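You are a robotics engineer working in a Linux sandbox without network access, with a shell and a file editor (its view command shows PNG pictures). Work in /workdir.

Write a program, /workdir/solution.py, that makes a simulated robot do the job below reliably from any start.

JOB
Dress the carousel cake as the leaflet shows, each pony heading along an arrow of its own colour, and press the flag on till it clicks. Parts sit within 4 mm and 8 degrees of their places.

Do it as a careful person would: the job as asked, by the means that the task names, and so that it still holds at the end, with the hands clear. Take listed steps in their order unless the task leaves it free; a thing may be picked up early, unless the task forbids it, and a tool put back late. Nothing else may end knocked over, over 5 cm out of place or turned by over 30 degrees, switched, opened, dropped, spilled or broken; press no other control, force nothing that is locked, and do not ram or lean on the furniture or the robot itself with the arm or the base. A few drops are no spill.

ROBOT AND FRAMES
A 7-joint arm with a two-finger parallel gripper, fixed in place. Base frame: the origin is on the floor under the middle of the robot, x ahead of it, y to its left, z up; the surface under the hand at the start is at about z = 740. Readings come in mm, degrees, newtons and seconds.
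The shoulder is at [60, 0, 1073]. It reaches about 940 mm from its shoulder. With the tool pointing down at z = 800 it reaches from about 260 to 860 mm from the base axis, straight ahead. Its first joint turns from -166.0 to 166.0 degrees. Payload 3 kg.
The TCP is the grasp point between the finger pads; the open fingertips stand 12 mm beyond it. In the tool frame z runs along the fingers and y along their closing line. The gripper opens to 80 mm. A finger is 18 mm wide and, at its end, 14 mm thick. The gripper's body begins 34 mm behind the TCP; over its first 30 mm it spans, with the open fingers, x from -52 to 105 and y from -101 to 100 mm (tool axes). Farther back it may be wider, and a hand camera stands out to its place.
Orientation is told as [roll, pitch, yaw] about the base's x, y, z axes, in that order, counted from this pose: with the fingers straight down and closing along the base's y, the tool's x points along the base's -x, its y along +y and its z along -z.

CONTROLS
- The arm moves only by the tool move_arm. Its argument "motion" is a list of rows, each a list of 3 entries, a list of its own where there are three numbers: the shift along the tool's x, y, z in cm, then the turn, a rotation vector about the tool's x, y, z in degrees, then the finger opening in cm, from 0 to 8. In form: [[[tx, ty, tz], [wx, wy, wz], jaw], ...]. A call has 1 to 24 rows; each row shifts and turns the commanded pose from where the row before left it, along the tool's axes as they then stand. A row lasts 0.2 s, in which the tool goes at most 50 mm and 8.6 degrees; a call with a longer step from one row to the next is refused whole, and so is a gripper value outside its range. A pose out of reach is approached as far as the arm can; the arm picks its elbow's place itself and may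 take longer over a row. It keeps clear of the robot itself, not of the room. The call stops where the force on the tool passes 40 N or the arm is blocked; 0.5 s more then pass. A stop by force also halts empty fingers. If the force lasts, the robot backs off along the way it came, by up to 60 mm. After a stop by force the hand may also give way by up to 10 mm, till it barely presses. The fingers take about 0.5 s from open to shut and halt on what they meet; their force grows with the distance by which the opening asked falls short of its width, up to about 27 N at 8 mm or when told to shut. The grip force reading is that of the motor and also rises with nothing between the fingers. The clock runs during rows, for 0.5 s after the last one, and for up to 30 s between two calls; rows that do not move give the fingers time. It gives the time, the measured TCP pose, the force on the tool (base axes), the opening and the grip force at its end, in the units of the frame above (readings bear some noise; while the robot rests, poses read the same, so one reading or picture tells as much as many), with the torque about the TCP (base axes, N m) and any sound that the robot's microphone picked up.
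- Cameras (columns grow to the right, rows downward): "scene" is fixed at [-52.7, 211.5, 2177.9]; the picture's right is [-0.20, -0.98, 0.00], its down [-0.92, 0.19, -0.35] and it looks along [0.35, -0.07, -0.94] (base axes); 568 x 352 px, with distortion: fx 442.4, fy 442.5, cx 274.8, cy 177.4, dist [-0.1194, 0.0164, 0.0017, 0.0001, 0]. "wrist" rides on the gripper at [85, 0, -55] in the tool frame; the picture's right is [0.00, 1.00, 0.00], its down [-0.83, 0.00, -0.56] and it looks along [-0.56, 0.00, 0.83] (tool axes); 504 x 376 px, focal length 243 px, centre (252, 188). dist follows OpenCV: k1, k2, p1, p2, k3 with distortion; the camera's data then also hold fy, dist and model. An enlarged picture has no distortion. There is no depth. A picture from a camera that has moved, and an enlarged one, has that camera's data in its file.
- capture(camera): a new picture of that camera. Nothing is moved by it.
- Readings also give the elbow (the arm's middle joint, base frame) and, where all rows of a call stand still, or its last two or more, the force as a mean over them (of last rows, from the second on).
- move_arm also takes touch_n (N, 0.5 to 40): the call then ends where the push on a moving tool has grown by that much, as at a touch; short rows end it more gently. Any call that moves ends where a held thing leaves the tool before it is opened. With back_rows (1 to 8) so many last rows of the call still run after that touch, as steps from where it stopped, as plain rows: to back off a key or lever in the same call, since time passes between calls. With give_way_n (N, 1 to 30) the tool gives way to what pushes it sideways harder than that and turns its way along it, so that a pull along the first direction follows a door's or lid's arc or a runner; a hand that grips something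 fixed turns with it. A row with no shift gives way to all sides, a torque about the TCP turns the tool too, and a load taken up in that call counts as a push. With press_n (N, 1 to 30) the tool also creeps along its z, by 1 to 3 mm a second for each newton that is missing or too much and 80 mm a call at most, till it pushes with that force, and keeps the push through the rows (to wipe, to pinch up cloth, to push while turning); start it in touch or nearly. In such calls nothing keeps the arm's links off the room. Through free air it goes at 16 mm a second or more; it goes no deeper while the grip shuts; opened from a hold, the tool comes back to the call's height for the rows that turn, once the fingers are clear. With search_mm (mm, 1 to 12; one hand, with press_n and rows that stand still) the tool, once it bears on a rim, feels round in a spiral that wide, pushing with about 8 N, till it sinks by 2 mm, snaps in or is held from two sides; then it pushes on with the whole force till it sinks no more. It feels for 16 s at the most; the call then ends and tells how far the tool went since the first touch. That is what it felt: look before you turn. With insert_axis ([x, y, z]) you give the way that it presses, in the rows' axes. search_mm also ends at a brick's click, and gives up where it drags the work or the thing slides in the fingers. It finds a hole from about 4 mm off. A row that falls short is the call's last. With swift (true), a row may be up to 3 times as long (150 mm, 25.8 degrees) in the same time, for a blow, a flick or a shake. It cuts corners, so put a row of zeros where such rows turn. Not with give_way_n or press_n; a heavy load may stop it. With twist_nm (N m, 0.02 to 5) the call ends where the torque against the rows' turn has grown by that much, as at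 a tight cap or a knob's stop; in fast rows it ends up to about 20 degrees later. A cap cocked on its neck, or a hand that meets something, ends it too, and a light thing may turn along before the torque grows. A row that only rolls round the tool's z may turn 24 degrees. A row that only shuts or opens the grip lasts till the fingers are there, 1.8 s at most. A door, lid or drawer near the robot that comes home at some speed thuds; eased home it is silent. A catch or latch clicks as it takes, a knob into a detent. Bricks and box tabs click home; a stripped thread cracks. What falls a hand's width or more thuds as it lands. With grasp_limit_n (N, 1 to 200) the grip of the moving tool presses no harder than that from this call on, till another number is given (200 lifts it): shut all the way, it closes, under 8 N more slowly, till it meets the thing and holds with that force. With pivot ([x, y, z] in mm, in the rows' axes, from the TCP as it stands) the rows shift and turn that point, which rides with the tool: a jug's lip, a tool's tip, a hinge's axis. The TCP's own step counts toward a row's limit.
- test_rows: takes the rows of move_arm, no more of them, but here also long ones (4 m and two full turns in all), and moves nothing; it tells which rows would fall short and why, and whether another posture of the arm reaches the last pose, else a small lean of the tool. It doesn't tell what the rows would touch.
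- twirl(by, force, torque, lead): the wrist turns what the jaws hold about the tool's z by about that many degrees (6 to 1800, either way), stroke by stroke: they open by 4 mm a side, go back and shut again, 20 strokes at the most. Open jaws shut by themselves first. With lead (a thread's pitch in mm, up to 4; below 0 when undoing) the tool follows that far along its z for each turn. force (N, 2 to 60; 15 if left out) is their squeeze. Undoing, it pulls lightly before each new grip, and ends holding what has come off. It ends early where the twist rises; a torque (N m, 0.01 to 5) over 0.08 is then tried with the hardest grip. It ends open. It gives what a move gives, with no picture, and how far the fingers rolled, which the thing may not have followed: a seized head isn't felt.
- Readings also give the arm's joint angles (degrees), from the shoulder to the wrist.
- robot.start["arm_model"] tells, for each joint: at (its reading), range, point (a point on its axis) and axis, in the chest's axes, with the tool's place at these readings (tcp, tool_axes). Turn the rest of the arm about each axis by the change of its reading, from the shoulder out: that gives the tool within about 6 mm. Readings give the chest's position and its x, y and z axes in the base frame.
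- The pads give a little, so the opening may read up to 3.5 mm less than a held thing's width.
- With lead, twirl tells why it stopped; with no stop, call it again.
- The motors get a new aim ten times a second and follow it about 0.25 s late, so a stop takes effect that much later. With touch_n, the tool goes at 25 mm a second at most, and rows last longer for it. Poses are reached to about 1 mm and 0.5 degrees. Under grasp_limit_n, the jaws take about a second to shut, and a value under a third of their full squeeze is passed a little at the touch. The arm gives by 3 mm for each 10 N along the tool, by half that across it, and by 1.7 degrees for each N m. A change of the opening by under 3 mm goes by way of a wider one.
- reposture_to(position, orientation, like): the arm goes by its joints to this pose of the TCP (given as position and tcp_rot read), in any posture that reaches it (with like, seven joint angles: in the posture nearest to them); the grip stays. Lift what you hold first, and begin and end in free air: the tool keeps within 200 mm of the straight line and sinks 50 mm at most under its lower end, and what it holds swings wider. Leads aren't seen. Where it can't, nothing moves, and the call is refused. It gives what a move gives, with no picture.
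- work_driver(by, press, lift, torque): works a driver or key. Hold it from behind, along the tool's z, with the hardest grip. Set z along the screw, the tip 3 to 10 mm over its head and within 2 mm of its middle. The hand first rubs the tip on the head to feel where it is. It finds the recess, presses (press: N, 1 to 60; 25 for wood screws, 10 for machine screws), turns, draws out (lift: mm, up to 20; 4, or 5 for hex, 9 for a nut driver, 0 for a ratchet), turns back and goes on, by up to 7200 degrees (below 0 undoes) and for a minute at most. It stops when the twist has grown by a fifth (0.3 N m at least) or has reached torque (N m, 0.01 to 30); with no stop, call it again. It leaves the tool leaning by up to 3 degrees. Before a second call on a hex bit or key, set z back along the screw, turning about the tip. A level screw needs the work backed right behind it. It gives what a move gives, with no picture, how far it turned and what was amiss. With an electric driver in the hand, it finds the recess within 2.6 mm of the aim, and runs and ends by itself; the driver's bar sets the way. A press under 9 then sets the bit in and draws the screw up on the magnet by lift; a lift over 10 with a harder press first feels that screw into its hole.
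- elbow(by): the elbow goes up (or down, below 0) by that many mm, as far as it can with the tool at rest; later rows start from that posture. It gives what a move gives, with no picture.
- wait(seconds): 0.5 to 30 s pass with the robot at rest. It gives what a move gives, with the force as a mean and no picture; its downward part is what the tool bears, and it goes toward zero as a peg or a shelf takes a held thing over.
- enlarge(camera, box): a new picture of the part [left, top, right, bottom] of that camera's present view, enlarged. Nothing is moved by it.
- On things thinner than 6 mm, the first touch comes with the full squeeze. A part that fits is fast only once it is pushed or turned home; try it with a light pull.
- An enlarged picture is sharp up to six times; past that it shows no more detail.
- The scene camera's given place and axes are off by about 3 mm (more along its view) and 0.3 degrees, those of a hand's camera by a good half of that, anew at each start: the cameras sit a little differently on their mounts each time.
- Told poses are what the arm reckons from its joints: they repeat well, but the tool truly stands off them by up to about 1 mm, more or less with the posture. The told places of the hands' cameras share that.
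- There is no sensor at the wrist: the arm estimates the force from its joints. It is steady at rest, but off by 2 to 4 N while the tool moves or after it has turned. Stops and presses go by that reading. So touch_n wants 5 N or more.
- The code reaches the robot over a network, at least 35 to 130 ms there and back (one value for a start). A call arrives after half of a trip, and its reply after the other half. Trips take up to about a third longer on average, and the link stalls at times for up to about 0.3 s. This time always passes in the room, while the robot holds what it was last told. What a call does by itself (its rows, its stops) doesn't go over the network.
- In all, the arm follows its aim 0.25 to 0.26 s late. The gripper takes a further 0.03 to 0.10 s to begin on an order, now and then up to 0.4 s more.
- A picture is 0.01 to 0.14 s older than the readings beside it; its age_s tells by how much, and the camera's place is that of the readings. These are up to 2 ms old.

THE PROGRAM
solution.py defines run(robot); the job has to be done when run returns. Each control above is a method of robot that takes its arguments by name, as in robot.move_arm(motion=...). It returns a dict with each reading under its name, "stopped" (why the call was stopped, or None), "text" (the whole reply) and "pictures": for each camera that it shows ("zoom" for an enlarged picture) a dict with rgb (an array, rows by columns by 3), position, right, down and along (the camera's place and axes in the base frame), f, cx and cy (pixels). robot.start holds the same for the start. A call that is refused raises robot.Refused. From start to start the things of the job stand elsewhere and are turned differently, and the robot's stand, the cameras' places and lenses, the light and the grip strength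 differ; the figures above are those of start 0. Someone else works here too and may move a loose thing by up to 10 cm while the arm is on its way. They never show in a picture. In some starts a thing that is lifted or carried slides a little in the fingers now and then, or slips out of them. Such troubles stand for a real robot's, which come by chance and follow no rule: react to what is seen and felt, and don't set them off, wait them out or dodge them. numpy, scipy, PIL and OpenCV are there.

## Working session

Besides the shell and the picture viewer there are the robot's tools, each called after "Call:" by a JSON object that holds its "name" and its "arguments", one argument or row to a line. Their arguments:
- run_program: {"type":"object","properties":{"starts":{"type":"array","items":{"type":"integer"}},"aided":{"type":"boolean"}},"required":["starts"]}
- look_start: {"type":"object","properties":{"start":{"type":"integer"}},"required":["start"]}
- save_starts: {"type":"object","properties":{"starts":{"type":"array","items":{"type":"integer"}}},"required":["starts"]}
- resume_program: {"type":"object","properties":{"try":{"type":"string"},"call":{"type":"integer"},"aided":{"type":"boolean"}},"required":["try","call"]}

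Start 0 reads:
t: 0.0
position: [394.8, 134.3, 1088.7]
tcp_rot: [0.0, 0.1, 0.2]
wrist_force: [0.0, 0.0, 0.0]
ft_torque: [0.0, 0.0, 0.0]
opening: 79.9
finger_force: 0.1
joint angles: [20.2, -34.4, 1.5, 149.0, 0.9, 65.6, 20.9]
elbow: [-44.9, -36.0, 1380.1]
chest position: [0.0, 0.0, 1073.0]
chest axes: [[1.0, 0.0, 0.0], [0.0, 1.0, 0.0], [0.0, 0.0, 1.0]]
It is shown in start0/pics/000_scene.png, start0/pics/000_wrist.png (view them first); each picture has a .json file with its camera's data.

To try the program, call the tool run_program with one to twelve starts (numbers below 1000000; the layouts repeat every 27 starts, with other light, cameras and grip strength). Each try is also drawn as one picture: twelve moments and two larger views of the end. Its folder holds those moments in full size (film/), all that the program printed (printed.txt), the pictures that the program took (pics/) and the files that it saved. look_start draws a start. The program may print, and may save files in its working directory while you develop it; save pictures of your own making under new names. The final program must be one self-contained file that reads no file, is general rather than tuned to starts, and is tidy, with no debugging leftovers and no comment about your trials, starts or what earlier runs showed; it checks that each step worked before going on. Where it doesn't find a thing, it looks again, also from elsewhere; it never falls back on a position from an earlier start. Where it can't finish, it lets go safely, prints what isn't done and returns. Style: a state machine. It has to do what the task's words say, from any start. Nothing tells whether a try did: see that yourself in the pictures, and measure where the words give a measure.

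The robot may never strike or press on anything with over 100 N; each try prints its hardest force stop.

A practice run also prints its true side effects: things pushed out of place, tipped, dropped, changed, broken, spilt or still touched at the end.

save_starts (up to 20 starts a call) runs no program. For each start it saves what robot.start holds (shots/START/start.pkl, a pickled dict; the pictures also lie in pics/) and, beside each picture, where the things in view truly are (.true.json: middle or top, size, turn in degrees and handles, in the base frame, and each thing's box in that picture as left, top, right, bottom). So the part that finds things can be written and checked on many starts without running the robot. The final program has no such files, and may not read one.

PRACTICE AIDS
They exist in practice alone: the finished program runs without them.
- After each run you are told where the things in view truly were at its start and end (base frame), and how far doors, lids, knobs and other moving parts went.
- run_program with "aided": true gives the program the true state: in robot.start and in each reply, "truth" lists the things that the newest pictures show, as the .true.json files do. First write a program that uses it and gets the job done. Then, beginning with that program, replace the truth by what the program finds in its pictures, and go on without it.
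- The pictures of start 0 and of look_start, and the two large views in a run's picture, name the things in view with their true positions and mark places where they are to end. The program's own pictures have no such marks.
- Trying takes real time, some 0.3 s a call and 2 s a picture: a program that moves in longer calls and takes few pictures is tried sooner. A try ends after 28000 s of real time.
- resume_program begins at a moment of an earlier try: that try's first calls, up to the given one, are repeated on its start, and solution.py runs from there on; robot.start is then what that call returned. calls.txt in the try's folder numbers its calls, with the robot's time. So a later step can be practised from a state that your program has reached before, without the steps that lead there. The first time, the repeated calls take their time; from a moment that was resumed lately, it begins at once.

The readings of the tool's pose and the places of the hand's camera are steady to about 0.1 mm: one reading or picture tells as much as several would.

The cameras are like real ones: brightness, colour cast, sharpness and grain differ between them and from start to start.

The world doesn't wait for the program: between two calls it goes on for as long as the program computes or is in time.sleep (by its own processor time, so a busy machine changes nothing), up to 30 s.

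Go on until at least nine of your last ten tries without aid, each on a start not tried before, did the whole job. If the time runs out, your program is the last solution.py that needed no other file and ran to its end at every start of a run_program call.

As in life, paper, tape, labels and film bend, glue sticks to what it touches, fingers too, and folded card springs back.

```bash
cd /workdir; ls -laR . | head -50; cat start0/pics/*.json
```

```text
.:
total 16
drwxr-xr-x  4 agent agent 4096 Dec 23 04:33 .
drwxr-xr-x 22 root  root  4096 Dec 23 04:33 ..
drwxr-xr-x  2 agent agent 4096 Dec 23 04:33 pics
drwxr-xr-x  3 agent agent 4096 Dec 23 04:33 start0

./pics:
total 8
drwxr-xr-x 2 agent agent 4096 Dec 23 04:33 .
drwxr-xr-x 4 agent agent 4096 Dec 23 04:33 ..

./start0:
total 12
drwxr-xr-x 3 agent agent 4096 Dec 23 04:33 .
drwxr-xr-x 4 agent agent 4096 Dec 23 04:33 ..
drwxr-xr-x 2 agent agent 4096 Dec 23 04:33 pics

./start0/pics:
total 628
drwxr-xr-x 2 agent agent   4096 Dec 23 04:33 .
drwxr-xr-x 3 agent agent   4096 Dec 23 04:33 ..
-rw-r--r-- 1 agent agent    275 Jan  1  1970 000_scene.json
-rw-r--r-- 1 agent agent 289821 Jan  1  1970 000_scene.png
-rw-r--r-- 1 agent agent    191 Jan  1  1970 000_wrist.json
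-rw-r--r-- 1 agent agent 331945 Jan  1  1970 000_wrist.png
{"position": [-52.7, 211.5, 2177.9], "right": [-0.2008, -0.9796, 0.0], "down": [-0.9162, 0.1878, -0.3541], "along": [0.3469, -0.0711, -0.9352], "f": 442.4, "cx": 274.8, "cy": 177.4, "fy": 442.5, "dist": [-0.1194, 0.0164, 0.0017, 0.0001, 0], "model": "radial", "age_s": 0.124}{"position": [309.1, 134.5, 1143.0], "right": [-0.003, 1.0, -0.001], "down": [0.8283, 0.003, 0.5603], "along": [0.5603, 0.0008, -0.8283], "f": 243.3, "cx": 252.0, "cy": 188.0, "age_s": 0.105}
```

View /workdir/start0/pics/000_scene.png

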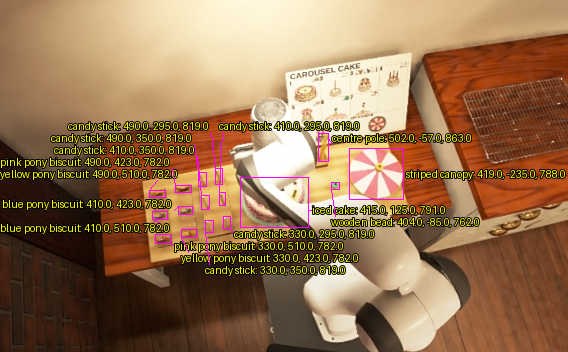

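View /workdir/start0/pics/000_wrist.png

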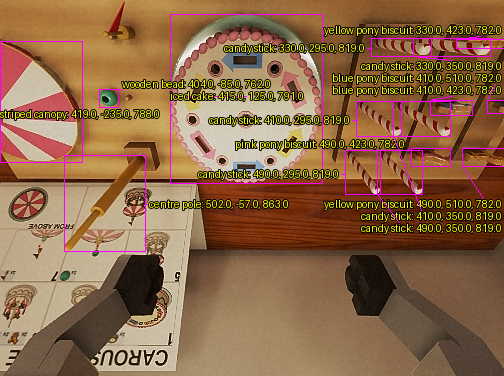

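Call:
{"name": "save_starts", "arguments": {
  "starts": [0,1,2,3,4,5,6,7,8,9,10,11,12,13,14,15,16,17,18,19]
}}

```text
shots/0: start.pkl, pics/000_scene.true.json, pics/000_wrist.true.json
shots/1: start.pkl, pics/000_scene.true.json, pics/000_wrist.true.json
shots/2: start.pkl, pics/000_scene.true.json, pics/000_wrist.true.json
shots/3: start.pkl, pics/000_scene.true.json, pics/000_wrist.true.json
shots/4: start.pkl, pics/000_scene.true.json, pics/000_wrist.true.json
shots/5: start.pkl, pics/000_scene.true.json, pics/000_wrist.true.json
shots/6: start.pkl, pics/000_scene.true.json, pics/000_wrist.true.json
shots/7: start.pkl, pics/000_scene.true.json, pics/000_wrist.true.json
shots/8: start.pkl, pics/000_scene.true.json, pics/000_wrist.true.json
shots/9: start.pkl, pics/000_scene.true.json, pics/000_wrist.true.json
shots/10: start.pkl, pics/000_scene.true.json, pics/000_wrist.true.json
shots/11: start.pkl, pics/000_scene.true.json, pics/000_wrist.true.json
shots/12: start.pkl, pics/000_scene.true.json, pics/000_wrist.true.json
shots/13: start.pkl, pics/000_scene.true.json, pics/000_wrist.true.json
shots/14: start.pkl, pics/000_scene.true.json, pics/000_wrist.true.json
shots/15: start.pkl, pics/000_scene.true.json, pics/000_wrist.true.json
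shots/16: start.pkl, pics/000_scene.true.json, pics/000_wrist.true.json
shots/17: start.pkl, pics/000_scene.true.json, pics/000_wrist.true.json
shots/18: start.pkl, pics/000_scene.true.json, pics/000_wrist.true.json
shots/19: start.pkl, pics/000_scene.true.json, pics/000_wrist.true.json
```

Call:
{"name": "look_start", "arguments": {
  "start": 1
}}

```text
t: 0.0
position: [146.8, 462.4, 1111.0]
tcp_rot: [0.0, 0.0, 0.0]
wrist_force: [0.0, 0.0, 0.0]
ft_torque: [0.0, 0.0, 0.0]
opening: 80.1
finger_force: 0.1
joint angles: [78.8, -14.9, 0.5, 129.1, 0.1, 65.9, 79.3]
elbow: [58.8, -1.1, 1400.0]
chest position: [-0.0, -0.0, 1072.9]
chest axes: [[1.0, 0.0, 0.0], [0.0, 1.0, 0.0], [0.0, 0.0, 1.0]]
pictures: runs/002_start1/pics/000_scene.png, runs/002_start1/pics/000_wrist.png
```

```bash
cd /workdir; cat shots/0/pics/000_scene.true.json; echo; cat shots/0/pics/000_wrist.true.json; echo; ls -R shots/0; python3 -c "
import pickle
d=pickle.load(open('shots/0/start.pkl','rb'))
for k,v in d.items():
    if k!='pictures': print(k, v)
    else:
        for c,p in v.items(): print(c, {a:(b if a!='rgb' else b.shape) for a,b in p.items()})
"; nproc; free -g; python3 -V; python3 -c "import cv2,numpy,scipy;print(cv2.__version__,numpy.__version__,scipy.__version__)"; pip list 2>/dev/null
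```

```text
{"time_s": 0.0, "things": [{"name": "iced cake", "centre": [415.0, 125.0, 791.0], "size": [230.0, 230.0, 78.0], "yaw": -90.0, "tilt": 0, "foot_top_z": [752.0, 830.0], "box": [240, 177, 308, 227]}, {"name": "pink pony biscuit", "centre": [330.0, 510.0, 782.0], "size": [50.0, 8.0, 60.0], "yaw": -90.0, "tilt": 0, "foot_top_z": [752.0, 812.0], "box": [155, 234, 170, 243]}, {"name": "blue pony biscuit", "centre": [410.0, 423.0, 782.0], "size": [50.0, 8.0, 60.0], "yaw": -90.0, "tilt": 0, "foot_top_z": [752.0, 812.0], "box": [178, 206, 192, 214]}, {"name": "yellow pony biscuit", "centre": [490.0, 510.0, 782.0], "size": [50.0, 8.0, 60.0], "yaw": 90.0, "tilt": 0, "foot_top_z": [752.0, 812.0], "box": [149, 190, 165, 197]}, {"name": "pink pony biscuit", "centre": [490.0, 423.0, 782.0], "size": [50.0, 8.0, 60.0], "yaw": 90.0, "tilt": 0, "foot_top_z": [752.0, 812.0], "box": [175, 185, 191, 192]}, {"name": "blue pony biscuit", "centre": [410.0, 510.0, 782.0], "size": [50.0, 8.0, 60.0], "yaw": -90.0, "tilt": 0, "foot_top_z": [752.0, 812.0], "box": [152, 211, 167, 219]}, {"name": "yellow pony biscuit", "centre": [330.0, 423.0, 782.0], "size": [50.0, 8.0, 60.0], "yaw": -90.0, "tilt": 0, "foot_top_z": [752.0, 812.0], "box": [181, 229, 196, 237]}, {"name": "candy stick", "centre": [330.0, 350.0, 819.0], "size": [10.0, 10.0, 135.0], "yaw": -90.0, "tilt": 0, "foot_top_z": [752.0, 887.0], "box": [205, 220, 213, 232]}, {"name": "candy stick", "centre": [410.0, 350.0, 819.0], "size": [10.0, 10.0, 135.0], "yaw": -90.0, "tilt": 0, "foot_top_z": [752.0, 887.0], "box": [201, 195, 209, 209]}, {"name": "candy stick", "centre": [490.0, 350.0, 819.0], "size": [10.0, 10.0, 135.0], "yaw": -90.0, "tilt": 0, "foot_top_z": [752.0, 887.0], "box": [198, 172, 206, 186]}, {"name": "candy stick", "centre":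 [330.0, 295.0, 819.0], "size": [10.0, 10.0, 135.0], "yaw": -90.0, "tilt": 0, "foot_top_z": [752.0, 887.0], "box": [223, 216, 230, 229]}, {"name": "candy stick", "centre": [410.0, 295.0, 819.0], "size": [10.0, 10.0, 135.0], "yaw": -90.0, "tilt": 0, "foot_top_z": [752.0, 887.0], "box": [219, 192, 225, 205]}, {"name": "candy stick", "centre": [490.0, 295.0, 819.0], "size": [10.0, 10.0, 135.0], "yaw": -90.0, "tilt": 0, "foot_top_z": [752.0, 887.0], "box": [215, 168, 222, 184]}, {"name": "centre pole", "centre": [502.0, -57.0, 863.0], "size": [16.0, 16.0, 222.0], "yaw": -90.0, "tilt": 0, "foot_top_z": [752.0, 974.0], "box": [318, 133, 328, 161]}, {"name": "striped canopy", "centre": [419.0, -235.0, 788.0], "size": [185.0, 185.0, 72.0], "yaw": 76.0, "tilt": 0, "foot_top_z": [752.0, 824.0], "box": [349, 148, 403, 199]}, {"name": "wooden bead", "centre": [404.0, -85.0, 762.0], "size": [25.0, 25.0, 20.0], "yaw": 99.0, "tilt": 0, "foot_top_z": [752.0, 772.0], "box": [331, 182, 339, 189]}]}
{"time_s": 0.0, "things": [{"name": "iced cake", "centre": [415.0, 125.0, 791.0], "size": [230.0, 230.0, 78.0], "yaw": -90.0, "tilt": 0, "foot_top_z": [752.0, 830.0], "box": [170, 14, 322, 183]}, {"name": "pink pony biscuit", "centre": [330.0, 510.0, 782.0], "size": [50.0, 8.0, 60.0], "yaw": -90.0, "tilt": 0, "foot_top_z": [752.0, 812.0]}, {"name": "blue pony biscuit", "centre": [410.0, 423.0, 782.0], "size": [50.0, 8.0, 60.0], "yaw": -90.0, "tilt": 0, "foot_top_z": [752.0, 812.0], "box": [430, 100, 472, 115]}, {"name": "yellow pony biscuit", "centre": [490.0, 510.0, 782.0], "size": [50.0, 8.0, 60.0], "yaw": 90.0, "tilt": 0, "foot_top_z": [752.0, 812.0], "box": [462, 148, 504, 166]}, {"name": "pink pony biscuit", "centre": [490.0, 423.0, 782.0], "size": [50.0, 8.0, 60.0], "yaw": 90.0, "tilt": 0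, "foot_top_z": [752.0, 812.0], "box": [411, 148, 450, 166]}, {"name": "blue pony biscuit", "centre": [410.0, 510.0, 782.0], "size": [50.0, 8.0, 60.0], "yaw": -90.0, "tilt": 0, "foot_top_z": [752.0, 812.0], "box": [487, 100, 504, 113]}, {"name": "yellow pony biscuit", "centre": [330.0, 423.0, 782.0], "size": [50.0, 8.0, 60.0], "yaw": -90.0, "tilt": 0, "foot_top_z": [752.0, 812.0], "box": [456, 39, 504, 48]}, {"name": "candy stick", "centre": [330.0, 350.0, 819.0], "size": [10.0, 10.0, 135.0], "yaw": -90.0, "tilt": 0, "foot_top_z": [752.0, 887.0], "box": [413, 38, 490, 56]}, {"name": "candy stick", "centre": [410.0, 350.0, 819.0], "size": [10.0, 10.0, 135.0], "yaw": -90.0, "tilt": 0, "foot_top_z": [752.0, 887.0], "box": [393, 101, 450, 136]}, {"name": "candy stick", "centre": [490.0, 350.0, 819.0], "size": [10.0, 10.0, 135.0], "yaw": -90.0, "tilt": 0, "foot_top_z": [752.0, 887.0], "box": [377, 150, 422, 194]}, {"name": "candy stick", "centre": [330.0, 295.0, 819.0], "size": [10.0, 10.0, 135.0], "yaw": -90.0, "tilt": 0, "foot_top_z": [752.0, 887.0], "box": [371, 38, 431, 56]}, {"name": "candy stick", "centre": [410.0, 295.0, 819.0], "size": [10.0, 10.0, 135.0], "yaw": -90.0, "tilt": 0, "foot_top_z": [752.0, 887.0], "box": [356, 101, 401, 136]}, {"name": "candy stick", "centre": [490.0, 295.0, 819.0], "size": [10.0, 10.0, 135.0], "yaw": -90.0, "tilt": 0, "foot_top_z": [752.0, 887.0], "box": [345, 150, 380, 194]}, {"name": "centre pole", "centre": [502.0, -57.0, 863.0], "size": [16.0, 16.0, 222.0], "yaw": -90.0, "tilt": 0, "foot_top_z": [752.0, 974.0], "box": [64, 155, 145, 251]}, {"name": "striped canopy", "centre": [419.0, -235.0, 788.0], "size": [185.0, 185.0, 72.0], "yaw": 76.0, "tilt": 0, "foot_top_z": [752.0, 824.0], "box": [0, 41, 82, 162]}, {"name": "wooden bead", "centre":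 [404.0, -85.0, 762.0], "size": [25.0, 25.0, 20.0], "yaw": 99.0, "tilt": 0, "foot_top_z": [752.0, 772.0], "box": [99, 89, 118, 107]}]}
shots/0:
pics
start.pkl

shots/0/pics:
000_scene.json
000_scene.png
000_scene.true.json
000_wrist.json
000_wrist.png
000_wrist.true.json
stopped None
text t: 0.0
position: [394.8, 134.3, 1088.7]
tcp_rot: [0.0, 0.1, 0.2]
wrist_force: [0.0, 0.0, 0.0]
ft_torque: [0.0, 0.0, 0.0]
opening: 79.9
finger_force: 0.1
joint angles: [20.2, -34.4, 1.5, 149.0, 0.9, 65.6, 20.9]
elbow: [-44.9, -36.0, 1380.1]
chest position: [0.0, 0.0, 1073.0]
chest axes: [[1.0, 0.0, 0.0], [0.0, 1.0, 0.0], [0.0, 0.0, 1.0]]
t 0.0
position [394.8, 134.3, 1088.7]
tcp_rot [0.0, 0.1, 0.2]
wrist_force [0.0, 0.0, 0.0]
ft_torque [0.0, 0.0, 0.0]
opening 79.9
finger_force 0.1
joint angles [20.2, -34.4, 1.5, 149.0, 0.9, 65.6, 20.9]
elbow [-44.9, -36.0, 1380.1]
chest position [0.0, 0.0, 1073.0]
chest axes [[1.0, 0.0, 0.0], [0.0, 1.0, 0.0], [0.0, 0.0, 1.0]]
scene {'position': array([ -52.7,  211.5, 2177.9]), 'right': array([-0.2008, -0.9796,  0.    ]), 'down': array([-0.9162,  0.1878, -0.3541]), 'along': array([ 0.3469, -0.0711, -0.9352]), 'f': 442.4, 'cx': 274.8, 'cy': 177.4, 'fy': 442.5, 'dist': array([-1.194e-01,  1.640e-02,  1.700e-03,  1.000e-04,  0.000e+00]), 'model': 'radial', 'age_s': 0.124, 'rgb': (352, 568, 3)}
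wrist {'position': array([ 309.1,  134.5, 1143. ]), 'right': array([-0.003,  1.   , -0.001]), 'down': array([0.8283, 0.003 , 0.5603]), 'along': array([ 5.603e-01,  8.000e-04, -8.283e-01]), 'f': 243.3, 'cx': 252.0, 'cy': 188.0, 'age_s': 0.105, 'rgb': (376, 504, 3)}
arm_model {'at': [20.23, -34.44, 1.48, 148.96, 0.91, 65.58, 20.9], 'range': [[-164.0, 164.0], [-99.0, 99.0], [-164.0, 164.0], [6.0, 174.0], [-164.0, 164.0], [-33.0, 179.0], [-209.0, 119.0]], 'point': [[60.0, 0.0, 0.0], [60.0, 0.0, 0.0], [-107.7, -61.8, 260.6], [-44.6, -36.3, 307.2], [312.9, 102.8, 222.9], [312.9, 102.8, 222.9], [394.8, 134.4, 115.8]], 'axis': [[0.0, 0.0, 1.0], [-0.3458, 0.9383, 0.0], [-0.5307, -0.1956, 0.8247], [-0.3657, 0.9306, -0.0146], [0.849, 0.3271, -0.4151], [-0.3596, 0.9331, -0.0001], [-0.0016, -0.0008, -1.0]], 'slides': [False, False, False, False, False, False, False], 'tcp': [394.7, 134.3, 15.8], 'tool_axes': [[-1.0, -0.003, 0.0016], [-0.003, 1.0, -0.0008], [-0.0016, -0.0008, -1.0]]}
2
               total        used        free      shared  buff/cache   available
Mem:               3           0           3           0           0           3
Swap:              0           0           0
Python 3.13.15
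4.12.0 2.3.5 1.16.1
```

View /workdir/runs/002_start1/pics/000_scene.png

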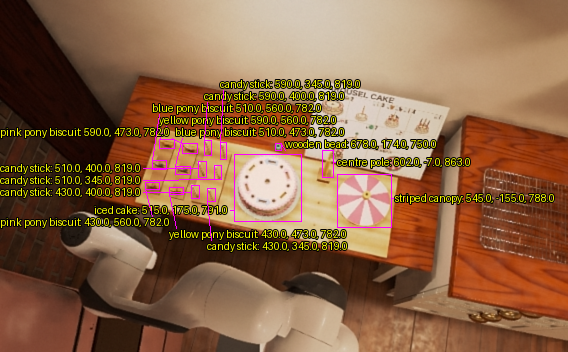

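View /workdir/runs/002_start1/pics/000_wrist.png

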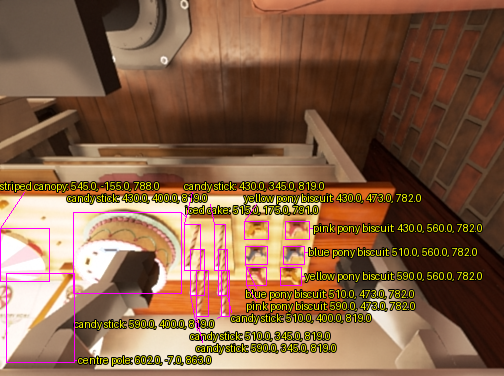

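Call:
{"name": "save_starts", "arguments": {
  "starts": [20,21,22,23,24,25,26,27,28,29]
}}

```text
shots/20: start.pkl, pics/000_scene.true.json, pics/000_wrist.true.json
shots/21: start.pkl, pics/000_scene.true.json, pics/000_wrist.true.json
shots/22: start.pkl, pics/000_scene.true.json, pics/000_wrist.true.json
shots/23: start.pkl, pics/000_scene.true.json, pics/000_wrist.true.json
shots/24: start.pkl, pics/000_scene.true.json, pics/000_wrist.true.json
shots/25: start.pkl, pics/000_scene.true.json, pics/000_wrist.true.json
shots/26: start.pkl, pics/000_scene.true.json, pics/000_wrist.true.json
shots/27: start.pkl, pics/000_scene.true.json, pics/000_wrist.true.json
shots/28: start.pkl, pics/000_scene.true.json, pics/000_wrist.true.json
shots/29: start.pkl, pics/000_scene.true.json, pics/000_wrist.true.json
```

```bash
cd /workdir; cat > summ.py <<'E'
import json,pickle,sys
import numpy as np
for s in range(30):
    try: d=pickle.load(open(f'shots/{s}/start.pkl','rb'))
    except: continue
    th={}
    T=json.load(open(f'shots/{s}/pics/000_scene.true.json'))['things']
    print('---',s,d['position'],d['tcp_rot'],'chest',d['chest position'],'cam',d['pictures']['scene']['position'],d['pictures']['scene']['f'],d['pictures']['wrist']['f'], 'dist' in d['pictures']['wrist'], d['pictures']['scene']['rgb'].shape, d['pictures']['wrist']['rgb'].shape)
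    for t in T:
        if 'pony' in t['name'] or 'stick' in t['name']: continue
        print('   ',t['name'],t['centre'],t['size'],t['yaw'],t['tilt'])
    print('    ponies',[(t['name'][0],t['centre'][0],t['centre'][1],t['yaw']) for t in T if 'pony' in t['name']])
    print('    sticks',[(t['centre'][0],t['centre'][1]) for t in T if 'stick' in t['name']], [t['size'] for t in T if 'stick' in t['name']][:1])
E
python3 summ.py
```

```text
--- 0 [394.8, 134.3, 1088.7] [0.0, 0.1, 0.2] chest [0.0, 0.0, 1073.0] cam [ -52.7  211.5 2177.9] 442.4 243.3 False (352, 568, 3) (376, 504, 3)
    iced cake [415.0, 125.0, 791.0] [230.0, 230.0, 78.0] -90.0 0
    centre pole [502.0, -57.0, 863.0] [16.0, 16.0, 222.0] -90.0 0
    striped canopy [419.0, -235.0, 788.0] [185.0, 185.0, 72.0] 76.0 0
    wooden bead [404.0, -85.0, 762.0] [25.0, 25.0, 20.0] 99.0 0
    ponies [('p', 330.0, 510.0, -90.0), ('b', 410.0, 423.0, -90.0), ('y', 490.0, 510.0, 90.0), ('p', 490.0, 423.0, 90.0), ('b', 410.0, 510.0, -90.0), ('y', 330.0, 423.0, -90.0)]
    sticks [(330.0, 350.0), (410.0, 350.0), (490.0, 350.0), (330.0, 295.0), (410.0, 295.0), (490.0, 295.0)] [[10.0, 10.0, 135.0]]
--- 1 [146.8, 462.4, 1111.0] [0.0, 0.0, 0.0] chest [-0.0, -0.0, 1072.9] cam [  43.4   53.  2210.8] 442.4 243.3 False (352, 568, 3) (376, 504, 3)
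    iced cake [515.0, 175.0, 791.0] [230.0, 230.0, 78.0] -90.0 0
    centre pole [602.0, -7.0, 863.0] [16.0, 16.0, 222.0] -90.0 0
    striped canopy [545.0, -155.0, 788.0] [185.0, 185.0, 72.0] -90.0 0
    wooden bead [678.0, 174.0, 750.0] [25.0, 25.0, 20.0] 154.0 0
    ponies [('p', 430.0, 560.0, -90.0), ('b', 510.0, 473.0, -90.0), ('y', 590.0, 560.0, 90.0), ('p', 590.0, 473.0, 90.0), ('b', 510.0, 560.0, -90.0), ('y', 430.0, 473.0, -90.0)]
    sticks [(430.0, 400.0), (510.0, 400.0), (590.0, 400.0), (430.0, 345.0), (510.0, 345.0), (590.0, 345.0)] [[10.0, 10.0, 135.0]]
--- 2 [258.8, 464.1, 1025.0] [0.0, -0.1, 0.1] chest [0.1, -0.1, 1073.1] cam [ 152.6 -225.3 1731.2] 328.6 243.3 False (352, 568, 3) (376, 504, 3)
    iced cake [415.0, 325.0, 791.0] [230.0, 230.0, 78.0] -90.0 0
    centre pole [502.0, 143.0, 863.0] [16.0, 16.0, 222.0] -90.0 0
    striped canopy [432.0, -56.0, 788.0] [185.0, 185.0, 72.0] 65.0 0
    wooden bead [384.0, 112.0, 762.0] [25.0, 25.0, 20.0] -108.0 0
    ponies [('p', 330.0, 710.0, -90.0), ('b', 410.0, 623.0, -90.0), ('y', 490.0, 710.0, 90.0), ('p', 490.0, 623.0, 90.0), ('b', 410.0, 710.0, -90.0), ('y', 330.0, 623.0, -90.0)]
    sticks [(330.0, 550.0), (410.0, 550.0), (490.0, 550.0), (330.0, 495.0), (410.0, 495.0), (490.0, 495.0)] [[10.0, 10.0, 135.0]]
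--- 3 [449.2, 301.3, 1026.6] [0.0, 0.0, 0.0] chest [0.0, -0.1, 1073.0] cam [ -28.  -385.  1639.2] 422.8 243.3 False (352, 568, 3) (376, 504, 3)
    iced cake [415.0, 175.0, 791.0] [230.0, 230.0, 78.0] -90.0 0
    centre pole [502.0, -7.0, 863.0] [16.0, 16.0, 222.0] -90.0 0
    striped canopy [406.0, -176.0, 788.0] [185.0, 185.0, 72.0] -168.0 0
    wooden bead [541.0, -36.0, 762.0] [25.0, 25.0, 20.0] 9.0 0
    ponies [('p', 330.0, 560.0, -90.0), ('b', 410.0, 473.0, -90.0), ('y', 490.0, 560.0, 90.0), ('p', 490.0, 473.0, 90.0), ('b', 410.0, 560.0, -90.0), ('y', 330.0, 473.0, -90.0)]
    sticks [(330.0, 400.0), (410.0, 400.0), (490.0, 400.0), (330.0, 345.0), (410.0, 345.0), (490.0, 345.0)] [[10.0, 10.0, 135.0]]
--- 4 [406.6, 17.7, 1035.7] [0.1, 0.0, 0.0] chest [-0.1, -0.1, 1072.8] cam [  54.3 -256.1 1848.2] 405.5 243.3 False (352, 568, 3) (376, 504, 3)
    iced cake [417.0, -382.0, 791.0] [230.0, 230.0, 78.0] -135.0 0
    centre pole [350.0, -572.0, 863.0] [16.0, 16.0, 222.0] -135.0 0
    striped canopy [123.0, -658.0, 788.0] [185.0, 185.0, 72.0] 170.0 0
    wooden bead [581.0, -464.0, 750.0] [25.0, 25.0, 20.0] -21.0 0
    ponies [('p', 629.0, -49.0, -135.0), ('b', 624.0, -167.0, -135.0), ('y', 743.0, -162.0, 45.0), ('p', 681.0, -224.0, 45.0), ('b', 686.0, -106.0, -135.0), ('y', 568.0, -111.0, -135.0)]
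    sticks [(516.0, -162.0), (573.0, -219.0), (629.0, -276.0), (477.0, -201.0), (534.0, -258.0), (591.0, -314.0)] [[10.0, 10.0, 135.0]]
--- 5 [294.1, 434.3, 1047.8] [0.1, 0.2, -0.1] chest [-0.0, -0.1, 1072.9] cam [ 192.3   78.4 1847. ] 442.4 243.3 False (352, 568, 3) (376, 504, 3)
    iced cake [515.0, 225.0, 791.0] [230.0, 230.0, 78.0] -90.0 0
    centre pole [602.0, 43.0, 863.0] [16.0, 16.0, 222.0] -90.0 0
    striped canopy [488.0, -165.0, 788.0] [185.0, 185.0, 72.0] 170.0 0
    wooden bead [383.0, 12.0, 762.0] [25.0, 25.0, 20.0] 152.0 0
    ponies [('p', 430.0, 610.0, -90.0), ('b', 510.0, 523.0, -90.0), ('y', 590.0, 610.0, 90.0), ('p', 590.0, 523.0, 90.0), ('b', 510.0, 610.0, -90.0), ('y', 430.0, 523.0, -90.0)]
    sticks [(430.0, 450.0), (510.0, 450.0), (590.0, 450.0), (430.0, 395.0), (510.0, 395.0), (590.0, 395.0)] [[10.0, 10.0, 135.0]]
--- 6 [437.1, -14.6, 1078.9] [0.0, 0.0, 0.0] chest [0.0, 0.0, 1073.0] cam [  97.3  743.  1653.9] 370.2 243.3 False (352, 568, 3) (376, 504, 3)
    iced cake [465.0, 225.0, 791.0] [230.0, 230.0, 78.0] -90.0 0
    centre pole [552.0, 43.0, 863.0] [16.0, 16.0, 222.0] -90.0 0
    striped canopy [475.0, -151.0, 788.0] [185.0, 185.0, 72.0] -5.0 0
    wooden bead [367.0, 84.0, 762.0] [25.0, 25.0, 20.0] 177.0 0
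    ponies [('p', 380.0, 610.0, -90.0), ('b', 460.0, 523.0, -90.0), ('y', 540.0, 610.0, 90.0), ('p', 540.0, 523.0, 90.0), ('b', 460.0, 610.0, -90.0), ('y', 380.0, 523.0, -90.0)]
    sticks [(380.0, 450.0), (460.0, 450.0), (540.0, 450.0), (380.0, 395.0), (460.0, 395.0), (540.0, 395.0)] [[10.0, 10.0, 135.0]]
--- 7 [445.2, 257.6, 1128.6] [0.0, 0.0, 0.0] chest [0.1, 0.0, 1072.8] cam [ 113.3 -331.7 1713.3] 395.6 243.3 False (352, 568, 3) (376, 504, 3)
    iced cake [465.0, 175.0, 791.0] [230.0, 230.0, 78.0] -90.0 0
    centre pole [552.0, -7.0, 863.0] [16.0, 16.0, 222.0] -90.0 0
    striped canopy [482.0, -203.0, 788.0] [185.0, 185.0, 72.0] 75.0 0
    wooden bead [330.0, -65.0, 762.0] [25.0, 25.0, 20.0] -87.0 0
    ponies [('p', 380.0, 560.0, -90.0), ('b', 460.0, 473.0, -90.0), ('y', 540.0, 560.0, 90.0), ('p', 540.0, 473.0, 90.0), ('b', 460.0, 560.0, -90.0), ('y', 380.0, 473.0, -90.0)]
    sticks [(380.0, 400.0), (460.0, 400.0), (540.0, 400.0), (380.0, 345.0), (460.0, 345.0), (540.0, 345.0)] [[10.0, 10.0, 135.0]]
--- 8 [446.9, 41.9, 1038.0] [0.0, 0.0, 0.1] chest [-0.0, 0.1, 1073.0] cam [  99.9 -124.4 2154.7] 442.4 243.3 False (352, 568, 3) (376, 504, 3)
    iced cake [505.0, 217.0, 791.0] [230.0, 230.0, 78.0] -90.0 0
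    centre pole [592.0, 35.0, 863.0] [16.0, 16.0, 222.0] -90.0 0
    striped canopy [453.0, -148.0, 788.0] [185.0, 185.0, 72.0] -76.0 0
    wooden bead [362.0, 9.0, 762.0] [25.0, 25.0, 20.0] -18.0 0
    ponies [('p', 419.0, 602.0, -90.0), ('b', 499.0, 515.0, -90.0), ('y', 579.0, 602.0, 90.0), ('p', 579.0, 515.0, 90.0), ('b', 499.0, 602.0, -90.0), ('y', 419.0, 515.0, -90.0)]
    sticks [(419.0, 442.0), (499.0, 442.0), (579.0, 442.0), (419.0, 387.0), (499.0, 387.0), (579.0, 387.0)] [[10.0, 10.0, 135.0]]
--- 9 [252.6, 493.8, 1128.4] [0.1, 0.0, 0.0] chest [0.2, -0.0, 1073.0] cam [ 705.8 -312.4 1486.5] 396.7 243.3 False (352, 568, 3) (376, 504, 3)
    iced cake [311.0, 417.0, 791.0] [230.0, 230.0, 78.0] -45.0 0
    centre pole [501.0, 350.0, 863.0] [16.0, 16.0, 222.0] -45.0 0
    striped canopy [562.0, 228.0, 788.0] [185.0, 185.0, 72.0] -134.0 0
    wooden bead [442.0, 175.0, 762.0] [25.0, 25.0, 20.0] -122.0 0
    ponies [('p', -21.0, 629.0, -45.0), ('b', 97.0, 624.0, -45.0), ('y', 92.0, 742.0, 135.0), ('p', 154.0, 681.0, 135.0), ('b', 36.0, 686.0, -45.0), ('y', 40.0, 568.0, -45.0)]
    sticks [(92.0, 516.0), (149.0, 573.0), (205.0, 629.0), (131.0, 477.0), (188.0, 534.0), (244.0, 590.0)] [[10.0, 10.0, 135.0]]
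--- 10 [389.8, 401.9, 1049.3] [0.1, 0.0, 0.0] chest [-0.0, 0.2, 1072.9] cam [ 124.7   49.3 2161.5] 442.4 243.3 False (352, 568, 3) (376, 504, 3)
    iced cake [347.0, 452.0, 791.0] [230.0, 230.0, 78.0] -45.0 0
    centre pole [537.0, 385.0, 863.0] [16.0, 16.0, 222.0] -45.0 0
    striped canopy [590.0, 167.0, 788.0] [185.0, 185.0, 72.0] 54.0 0
    wooden bead [425.0, 619.0, 750.0] [25.0, 25.0, 20.0] -102.0 0
    ponies [('p', 14.0, 665.0, -45.0), ('b', 132.0, 660.0, -45.0), ('y', 127.0, 778.0, 135.0), ('p', 189.0, 716.0, 135.0), ('b', 71.0, 721.0, -45.0), ('y', 76.0, 603.0, -45.0)]
    sticks [(127.0, 552.0), (184.0, 608.0), (241.0, 665.0), (166.0, 513.0), (223.0, 569.0), (279.0, 626.0)] [[10.0, 10.0, 135.0]]
--- 11 [540.7, 12.6, 1114.8] [0.0, 0.0, 0.1] chest [-0.1, -0.1, 1073.1] cam [ 145.5 -778.3 1875.2] 442.4 243.3 False (352, 568, 3) (376, 504, 3)
    iced cake [565.0, 25.0, 791.0] [230.0, 230.0, 78.0] -90.0 0
    centre pole [652.0, -157.0, 863.0] [16.0, 16.0, 222.0] -90.0 0
    striped canopy [521.0, -289.0, 788.0] [185.0, 185.0, 72.0] -94.0 0
    wooden bead [436.0, -122.0, 762.0] [25.0, 25.0, 20.0] -39.0 0
    ponies [('p', 480.0, 410.0, -90.0), ('b', 560.0, 323.0, -90.0), ('y', 640.0, 410.0, 90.0), ('p', 640.0, 323.0, 90.0), ('b', 560.0, 410.0, -90.0), ('y', 480.0, 323.0, -90.0)]
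    sticks [(480.0, 250.0), (560.0, 250.0), (640.0, 250.0), (480.0, 195.0), (560.0, 195.0), (640.0, 195.0)] [[10.0, 10.0, 135.0]]
--- 12 [382.3, 409.3, 1042.5] [-0.1, -0.1, 0.2] chest [-0.0, -0.0, 1073.2] cam [ 213.2  159.6 1864.1] 430.8 243.3 False (352, 568, 3) (376, 504, 3)
    iced cake [311.0, 488.0, 791.0] [230.0, 230.0, 78.0] -45.0 0
    centre pole [501.0, 421.0, 863.0] [16.0, 16.0, 222.0] -45.0 0
    striped canopy [566.0, 276.0, 788.0] [185.0, 185.0, 72.0] -45.0 0
    wooden bead [428.0, 216.0, 762.0] [25.0, 25.0, 20.0] 52.0 0
    ponies [('p', -21.0, 700.0, -45.0), ('b', 97.0, 695.0, -45.0), ('y', 92.0, 813.0, 135.0), ('p', 154.0, 752.0, 135.0), ('b', 36.0, 757.0, -45.0), ('y', 40.0, 639.0, -45.0)]
    sticks [(92.0, 587.0), (149.0, 643.0), (205.0, 700.0), (131.0, 548.0), (188.0, 605.0), (244.0, 661.0)] [[10.0, 10.0, 135.0]]
--- 13 [184.8, 523.6, 1026.3] [0.0, 0.0, -0.1] chest [-0.2, -0.1, 1072.8] cam [ 358.1 -505.7 1406.9] 377.2 243.3 False (352, 568, 3) (376, 504, 3)
    iced cake [273.0, 376.0, 791.0] [230.0, 230.0, 78.0] -45.0 0
    centre pole [464.0, 309.0, 863.0] [16.0, 16.0, 222.0] -45.0 0
    striped canopy [494.0, 76.0, 788.0] [185.0, 185.0, 72.0] 160.0 0
    wooden bead [425.0, 239.0, 762.0] [25.0, 25.0, 20.0] -98.0 0
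    ponies [('p', -59.0, 588.0, -45.0), ('b', 59.0, 583.0, -45.0), ('y', 54.0, 701.0, 135.0), ('p', 115.0, 639.0, 135.0), ('b', -3.0, 644.0, -45.0), ('y', 2.0, 526.0, -45.0)]
    sticks [(54.0, 475.0), (110.0, 531.0), (167.0, 588.0), (93.0, 436.0), (149.0, 492.0), (206.0, 549.0)] [[10.0, 10.0, 135.0]]
--- 14 [374.3, 309.4, 1024.9] [0.0, 0.0, 0.0] chest [0.1, 0.1, 1073.1] cam [   78.5 -1024.1  1614.2] 442.4 243.3 False (352, 568, 3) (376, 504, 3)
    iced cake [565.0, 75.0, 791.0] [230.0, 230.0, 78.0] -90.0 0
    centre pole [652.0, -107.0, 863.0] [16.0, 16.0, 222.0] -90.0 0
    striped canopy [528.0, -329.0, 788.0] [185.0, 185.0, 72.0] -120.0 0
    wooden bead [573.0, -81.0, 762.0] [25.0, 25.0, 20.0] -109.0 0
    ponies [('p', 480.0, 460.0, -90.0), ('b', 560.0, 373.0, -90.0), ('y', 640.0, 460.0, 90.0), ('p', 640.0, 373.0, 90.0), ('b', 560.0, 460.0, -90.0), ('y', 480.0, 373.0, -90.0)]
    sticks [(480.0, 300.0), (560.0, 300.0), (640.0, 300.0), (480.0, 245.0), (560.0, 245.0), (640.0, 245.0)] [[10.0, 10.0, 135.0]]
--- 15 [-81.8, 401.5, 1026.2] [0.0, -0.1, 0.0] chest [0.1, -0.1, 1073.0] cam [ 139.8   11.2 1824.4] 436.7 243.3 False (352, 568, 3) (376, 504, 3)
    iced cake [276.0, 453.0, 791.0] [230.0, 230.0, 78.0] -45.0 0
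    centre pole [466.0, 385.0, 863.0] [16.0, 16.0, 222.0] -45.0 0
    striped canopy [561.0, 199.0, 788.0] [185.0, 185.0, 72.0] 138.0 0
    wooden bead [388.0, 356.0, 762.0] [25.0, 25.0, 20.0] 170.0 0
    ponies [('p', -57.0, 665.0, -45.0), ('b', 62.0, 660.0, -45.0), ('y', 57.0, 778.0, 135.0), ('p', 118.0, 716.0, 135.0), ('b', 0.0, 721.0, -45.0), ('y', 5.0, 603.0, -45.0)]
    sticks [(57.0, 552.0), (113.0, 608.0), (170.0, 665.0), (96.0, 513.0), (152.0, 569.0), (209.0, 626.0)] [[10.0, 10.0, 135.0]]
--- 16 [-53.6, 394.4, 1050.1] [0.0, 0.0, 0.0] chest [0.0, -0.1, 1072.9] cam [ 417.3 -283.8 1692. ] 322.0 243.3 False (352, 568, 3) (376, 504, 3)
    iced cake [318.0, 337.0, 791.0] [230.0, 230.0, 78.0] -45.0 0
    centre pole [508.0, 271.0, 863.0] [16.0, 16.0, 222.0] -45.0 0
    striped canopy [590.0, 74.0, 788.0] [185.0, 185.0, 72.0] 77.0 0
    wooden bead [371.0, 522.0, 750.0] [25.0, 25.0, 20.0] -15.0 0
    ponies [('p', -16.0, 548.0, -45.0), ('b', 103.0, 544.0, -45.0), ('y', 97.0, 662.0, 135.0), ('p', 159.0, 600.0, 135.0), ('b', 41.0, 605.0, -45.0), ('y', 46.0, 487.0, -45.0)]
    sticks [(98.0, 435.0), (154.0, 492.0), (211.0, 549.0), (137.0, 397.0), (193.0, 453.0), (250.0, 510.0)] [[10.0, 10.0, 135.0]]
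--- 17 [373.2, 417.3, 1043.5] [0.0, 0.0, -0.1] chest [0.1, -0.1, 1072.9] cam [ 590.6 -261.4 1626.4] 387.8 243.3 False (352, 568, 3) (376, 504, 3)
    iced cake [276.0, 382.0, 791.0] [230.0, 230.0, 78.0] -45.0 0
    centre pole [466.0, 315.0, 863.0] [16.0, 16.0, 222.0] -45.0 0
    striped canopy [530.0, 170.0, 788.0] [185.0, 185.0, 72.0] -45.0 0
    wooden bead [327.0, 129.0, 762.0] [25.0, 25.0, 20.0] -54.0 0
    ponies [('p', -56.0, 594.0, -45.0), ('b', 62.0, 589.0, -45.0), ('y', 57.0, 707.0, 135.0), ('p', 118.0, 646.0, 135.0), ('b', 0.0, 651.0, -45.0), ('y', 5.0, 532.0, -45.0)]
    sticks [(57.0, 481.0), (113.0, 537.0), (170.0, 594.0), (96.0, 442.0), (152.0, 498.0), (209.0, 555.0)] [[10.0, 10.0, 135.0]]
--- 18 [0.2, 463.6, 1118.6] [0.0, 0.0, 0.0] chest [-0.1, -0.1, 1073.1] cam [ 473.6 -345.4 1408.5] 433.1 243.3 False (352, 568, 3) (376, 504, 3)
    iced cake [276.0, 523.0, 791.0] [230.0, 230.0, 78.0] -45.0 0
    centre pole [466.0, 456.0, 863.0] [16.0, 16.0, 222.0] -45.0 0
    striped canopy [530.0, 311.0, 788.0] [185.0, 185.0, 72.0] -45.0 0
    wooden bead [346.0, 298.0, 762.0] [25.0, 25.0, 20.0] 33.0 0
    ponies [('p', -57.0, 735.0, -45.0), ('b', 62.0, 730.0, -45.0), ('y', 57.0, 849.0, 135.0), ('p', 118.0, 787.0, 135.0), ('b', 0.0, 792.0, -45.0), ('y', 5.0, 674.0, -45.0)]
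    sticks [(57.0, 622.0), (113.0, 679.0), (170.0, 735.0), (96.0, 583.0), (152.0, 640.0), (209.0, 696.0)] [[10.0, 10.0, 135.0]]
--- 19 [-24.2, 484.8, 1109.1] [0.0, 0.0, 0.0] chest [0.1, 0.1, 1073.1] cam [ -42.4  413.9 1835.8] 405.7 243.3 False (352, 568, 3) (376, 504, 3)
    iced cake [347.0, 523.0, 791.0] [230.0, 230.0, 78.0] -45.0 0
    centre pole [537.0, 456.0, 863.0] [16.0, 16.0, 222.0] -45.0 0
    striped canopy [586.0, 258.0, 788.0] [185.0, 185.0, 72.0] 157.0 0
    wooden bead [547.0, 498.0, 762.0] [25.0, 25.0, 20.0] 115.0 0
    ponies [('p', 14.0, 735.0, -45.0), ('b', 132.0, 730.0, -45.0), ('y', 127.0, 849.0, 135.0), ('p', 189.0, 787.0, 135.0), ('b', 71.0, 792.0, -45.0), ('y', 76.0, 674.0, -45.0)]
    sticks [(127.0, 622.0), (184.0, 679.0), (241.0, 735.0), (166.0, 583.0), (223.0, 640.0), (279.0, 696.0)] [[10.0, 10.0, 135.0]]
--- 20 [155.9, 398.2, 1028.9] [0.1, 0.0, -0.1] chest [-0.0, -0.2, 1073.2] cam [ -14.  -200.2 2135.1] 442.4 243.3 False (352, 568, 3) (376, 504, 3)
    iced cake [415.0, 175.0, 791.0] [230.0, 230.0, 78.0] -90.0 0
    centre pole [502.0, -7.0, 863.0] [16.0, 16.0, 222.0] -90.0 0
    striped canopy [455.0, -181.0, 788.0] [185.0, 185.0, 72.0] 176.0 0
    wooden bead [581.0, 154.0, 750.0] [25.0, 25.0, 20.0] -64.0 0
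    ponies [('p', 330.0, 560.0, -90.0), ('b', 410.0, 473.0, -90.0), ('y', 490.0, 560.0, 90.0), ('p', 490.0, 473.0, 90.0), ('b', 410.0, 560.0, -90.0), ('y', 330.0, 473.0, -90.0)]
    sticks [(330.0, 400.0), (410.0, 400.0), (490.0, 400.0), (330.0, 345.0), (410.0, 345.0), (490.0, 345.0)] [[10.0, 10.0, 135.0]]
--- 21 [379.5, 317.1, 1062.8] [-0.1, 0.0, -0.2] chest [-0.0, -0.0, 1073.0] cam [ 231.7  107.9 1865.3] 422.2 243.3 False (352, 568, 3) (376, 504, 3)
    iced cake [347.0, 452.0, 791.0] [230.0, 230.0, 78.0] -45.0 0
    centre pole [537.0, 385.0, 863.0] [16.0, 16.0, 222.0] -45.0 0
    striped canopy [636.0, 164.0, 788.0] [185.0, 185.0, 72.0] -165.0 0
    wooden bead [477.0, 351.0, 762.0] [25.0, 25.0, 20.0] -2.0 0
    ponies [('p', 14.0, 665.0, -45.0), ('b', 132.0, 660.0, -45.0), ('y', 127.0, 778.0, 135.0), ('p', 189.0, 716.0, 135.0), ('b', 71.0, 721.0, -45.0), ('y', 76.0, 603.0, -45.0)]
    sticks [(127.0, 552.0), (184.0, 608.0), (241.0, 665.0), (166.0, 513.0), (223.0, 569.0), (279.0, 626.0)] [[10.0, 10.0, 135.0]]
--- 22 [468.9, -81.7, 1111.3] [0.0, 0.0, 0.1] chest [0.0, 0.1, 1073.1] cam [ -10.3 -758.3 1760.8] 442.4 243.3 False (352, 568, 3) (376, 504, 3)
    iced cake [515.0, 175.0, 791.0] [230.0, 230.0, 78.0] -90.0 0
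    centre pole [602.0, -7.0, 863.0] [16.0, 16.0, 222.0] -90.0 0
    striped canopy [545.0, -155.0, 788.0] [185.0, 185.0, 72.0] -90.0 0
    wooden bead [392.0, -85.0, 762.0] [25.0, 25.0, 20.0] 86.0 0
    ponies [('p', 430.0, 560.0, -90.0), ('b', 510.0, 473.0, -90.0), ('y', 590.0, 560.0, 90.0), ('p', 590.0, 473.0, 90.0), ('b', 510.0, 560.0, -90.0), ('y', 430.0, 473.0, -90.0)]
    sticks [(430.0, 400.0), (510.0, 400.0), (590.0, 400.0), (430.0, 345.0), (510.0, 345.0), (590.0, 345.0)] [[10.0, 10.0, 135.0]]
--- 23 [-55.8, 383.6, 1079.6] [0.0, 0.0, 0.0] chest [0.1, -0.2, 1073.0] cam [  53.   182.8 1858.7] 442.4 243.3 False (352, 568, 3) (376, 504, 3)
    iced cake [382.0, 488.0, 791.0] [230.0, 230.0, 78.0] -45.0 0
    centre pole [572.0, 421.0, 863.0] [16.0, 16.0, 222.0] -45.0 0
    striped canopy [672.0, 205.0, 788.0] [185.0, 185.0, 72.0] -148.0 0
    wooden bead [453.0, 320.0, 762.0] [25.0, 25.0, 20.0] 137.0 0
    ponies [('p', 50.0, 700.0, -45.0), ('b', 168.0, 695.0, -45.0), ('y', 163.0, 813.0, 135.0), ('p', 224.0, 752.0, 135.0), ('b', 106.0, 757.0, -45.0), ('y', 111.0, 638.0, -45.0)]
    sticks [(163.0, 587.0), (219.0, 643.0), (276.0, 700.0), (202.0, 548.0), (258.0, 605.0), (315.0, 661.0)] [[10.0, 10.0, 135.0]]
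--- 24 [-128.6, 310.2, 1130.8] [0.0, 0.1, -0.1] chest [-0.0, 0.2, 1072.8] cam [-128.6  397.3 1894.7] 442.4 243.3 False (352, 568, 3) (376, 504, 3)
    iced cake [347.0, 523.0, 791.0] [230.0, 230.0, 78.0] -45.0 0
    centre pole [537.0, 456.0, 863.0] [16.0, 16.0, 222.0] -45.0 0
    striped canopy [601.0, 311.0, 788.0] [185.0, 185.0, 72.0] -45.0 0
    wooden bead [443.0, 353.0, 762.0] [25.0, 25.0, 20.0] -96.0 0
    ponies [('p', 14.0, 735.0, -45.0), ('b', 132.0, 730.0, -45.0), ('y', 127.0, 849.0, 135.0), ('p', 189.0, 787.0, 135.0), ('b', 71.0, 792.0, -45.0), ('y', 76.0, 674.0, -45.0)]
    sticks [(127.0, 622.0), (184.0, 679.0), (241.0, 735.0), (166.0, 583.0), (223.0, 640.0), (279.0, 696.0)] [[10.0, 10.0, 135.0]]
--- 25 [410.4, 93.1, 1030.5] [0.0, 0.1, 0.1] chest [0.1, -0.1, 1073.1] cam [ -98.8  -61.8 2153.5] 442.4 243.3 False (352, 568, 3) (376, 504, 3)
    iced cake [415.0, 125.0, 791.0] [230.0, 230.0, 78.0] -90.0 0
    centre pole [502.0, -57.0, 863.0] [16.0, 16.0, 222.0] -90.0 0
    striped canopy [421.0, -259.0, 788.0] [185.0, 185.0, 72.0] -2.0 0
    wooden bead [415.0, -27.0, 762.0] [25.0, 25.0, 20.0] -7.0 0
    ponies [('p', 330.0, 510.0, -90.0), ('b', 410.0, 423.0, -90.0), ('y', 490.0, 510.0, 90.0), ('p', 490.0, 423.0, 90.0), ('b', 410.0, 510.0, -90.0), ('y', 330.0, 423.0, -90.0)]
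    sticks [(330.0, 350.0), (410.0, 350.0), (490.0, 350.0), (330.0, 295.0), (410.0, 295.0), (490.0, 295.0)] [[10.0, 10.0, 135.0]]
--- 26 [230.4, 417.9, 1104.1] [0.0, 0.0, -0.1] chest [-0.1, -0.0, 1073.0] cam [ 267.9 -497.  1638.2] 332.3 243.3 False (352, 568, 3) (376, 504, 3)
    iced cake [515.0, 175.0, 791.0] [230.0, 230.0, 78.0] -90.0 0
    centre pole [602.0, -7.0, 863.0] [16.0, 16.0, 222.0] -90.0 0
    striped canopy [464.0, -176.0, 788.0] [185.0, 185.0, 72.0] 90.0 0
    wooden bead [476.0, -24.0, 762.0] [25.0, 25.0, 20.0] 105.0 0
    ponies [('p', 430.0, 560.0, -90.0), ('b', 510.0, 473.0, -90.0), ('y', 590.0, 560.0, 90.0), ('p', 590.0, 473.0, 90.0), ('b', 510.0, 560.0, -90.0), ('y', 430.0, 473.0, -90.0)]
    sticks [(430.0, 400.0), (510.0, 400.0), (590.0, 400.0), (430.0, 345.0), (510.0, 345.0), (590.0, 345.0)] [[10.0, 10.0, 135.0]]
--- 27 [500.3, -14.4, 1119.8] [0.0, 0.1, 0.1] chest [0.2, -0.0, 1072.9] cam [-166.   766.  1930.7] 442.4 243.3 False (352, 568, 3) (376, 504, 3)
    iced cake [415.0, 125.0, 791.0] [230.0, 230.0, 78.0] -90.0 0
    centre pole [502.0, -57.0, 863.0] [16.0, 16.0, 222.0] -90.0 0
    striped canopy [419.0, -235.0, 788.0] [185.0, 185.0, 72.0] 76.0 0
    wooden bead [404.0, -85.0, 762.0] [25.0, 25.0, 20.0] 99.0 0
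    ponies [('p', 330.0, 510.0, -90.0), ('b', 410.0, 423.0, -90.0), ('y', 490.0, 510.0, 90.0), ('p', 490.0, 423.0, 90.0), ('b', 410.0, 510.0, -90.0), ('y', 330.0, 423.0, -90.0)]
    sticks [(330.0, 350.0), (410.0, 350.0), (490.0, 350.0), (330.0, 295.0), (410.0, 295.0), (490.0, 295.0)] [[10.0, 10.0, 135.0]]
--- 28 [383.6, 328.5, 1055.4] [0.0, 0.0, 0.0] chest [0.0, 0.1, 1072.9] cam [ 196.1 -630.4 1403.1] 401.1 243.3 False (352, 568, 3) (376, 504, 3)
    iced cake [515.0, 175.0, 791.0] [230.0, 230.0, 78.0] -90.0 0
    centre pole [602.0, -7.0, 863.0] [16.0, 16.0, 222.0] -90.0 0
    striped canopy [545.0, -155.0, 788.0] [185.0, 185.0, 72.0] -90.0 0
    wooden bead [678.0, 174.0, 750.0] [25.0, 25.0, 20.0] 154.0 0
    ponies [('p', 430.0, 560.0, -90.0), ('b', 510.0, 473.0, -90.0), ('y', 590.0, 560.0, 90.0), ('p', 590.0, 473.0, 90.0), ('b', 510.0, 560.0, -90.0), ('y', 430.0, 473.0, -90.0)]
    sticks [(430.0, 400.0), (510.0, 400.0), (590.0, 400.0), (430.0, 345.0), (510.0, 345.0), (590.0, 345.0)] [[10.0, 10.0, 135.0]]
--- 29 [247.5, 388.9, 1087.7] [0.0, 0.0, -0.1] chest [0.1, 0.0, 1073.1] cam [ -61.3  331.8 2180.3] 442.4 243.3 False (352, 568, 3) (376, 504, 3)
    iced cake [415.0, 325.0, 791.0] [230.0, 230.0, 78.0] -90.0 0
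    centre pole [502.0, 143.0, 863.0] [16.0, 16.0, 222.0] -90.0 0
    striped canopy [432.0, -56.0, 788.0] [185.0, 185.0, 72.0] 65.0 0
    wooden bead [384.0, 112.0, 762.0] [25.0, 25.0, 20.0] -108.0 0
    ponies [('p', 330.0, 710.0, -90.0), ('b', 410.0, 623.0, -90.0), ('y', 490.0, 710.0, 90.0), ('p', 490.0, 623.0, 90.0), ('b', 410.0, 710.0, -90.0), ('y', 330.0, 623.0, -90.0)]
    sticks [(330.0, 550.0), (410.0, 550.0), (490.0, 550.0), (330.0, 495.0), (410.0, 495.0), (490.0, 495.0)] [[10.0, 10.0, 135.0]]
```

```bash
cd /workdir; cat > mont.py <<'E'
import pickle,sys,cv2
import numpy as np
def mont(starts,cam,out,cols=3):
    ims=[]
    for s in starts:
        d=pickle.load(open(f'shots/{s}/start.pkl','rb'))
        im=np.ascontiguousarray(d['pictures'][cam]['rgb'][:,:,::-1])
        cv2.putText(im,str(s),(5,20),0,0.7,(0,255,0),2)
        ims.append(im)
    while len(ims)%cols: ims.append(ims[0]*0)
    cv2.imwrite(out,np.vstack([np.hstack(ims[i:i+cols]) for i in range(0,len(ims),cols)]))
mont(range(0,9),'scene','pics/m0.png')
mont(range(9,18),'scene','pics/m1.png')
mont(range(18,27),'scene','pics/m2.png')
mont(range(0,9),'wrist','pics/w0.png')
mont(range(9,18),'wrist','pics/w1.png')
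mont(range(18,27),'wrist','pics/w2.png')
E
python3 mont.py
```

```text
(no output)
```

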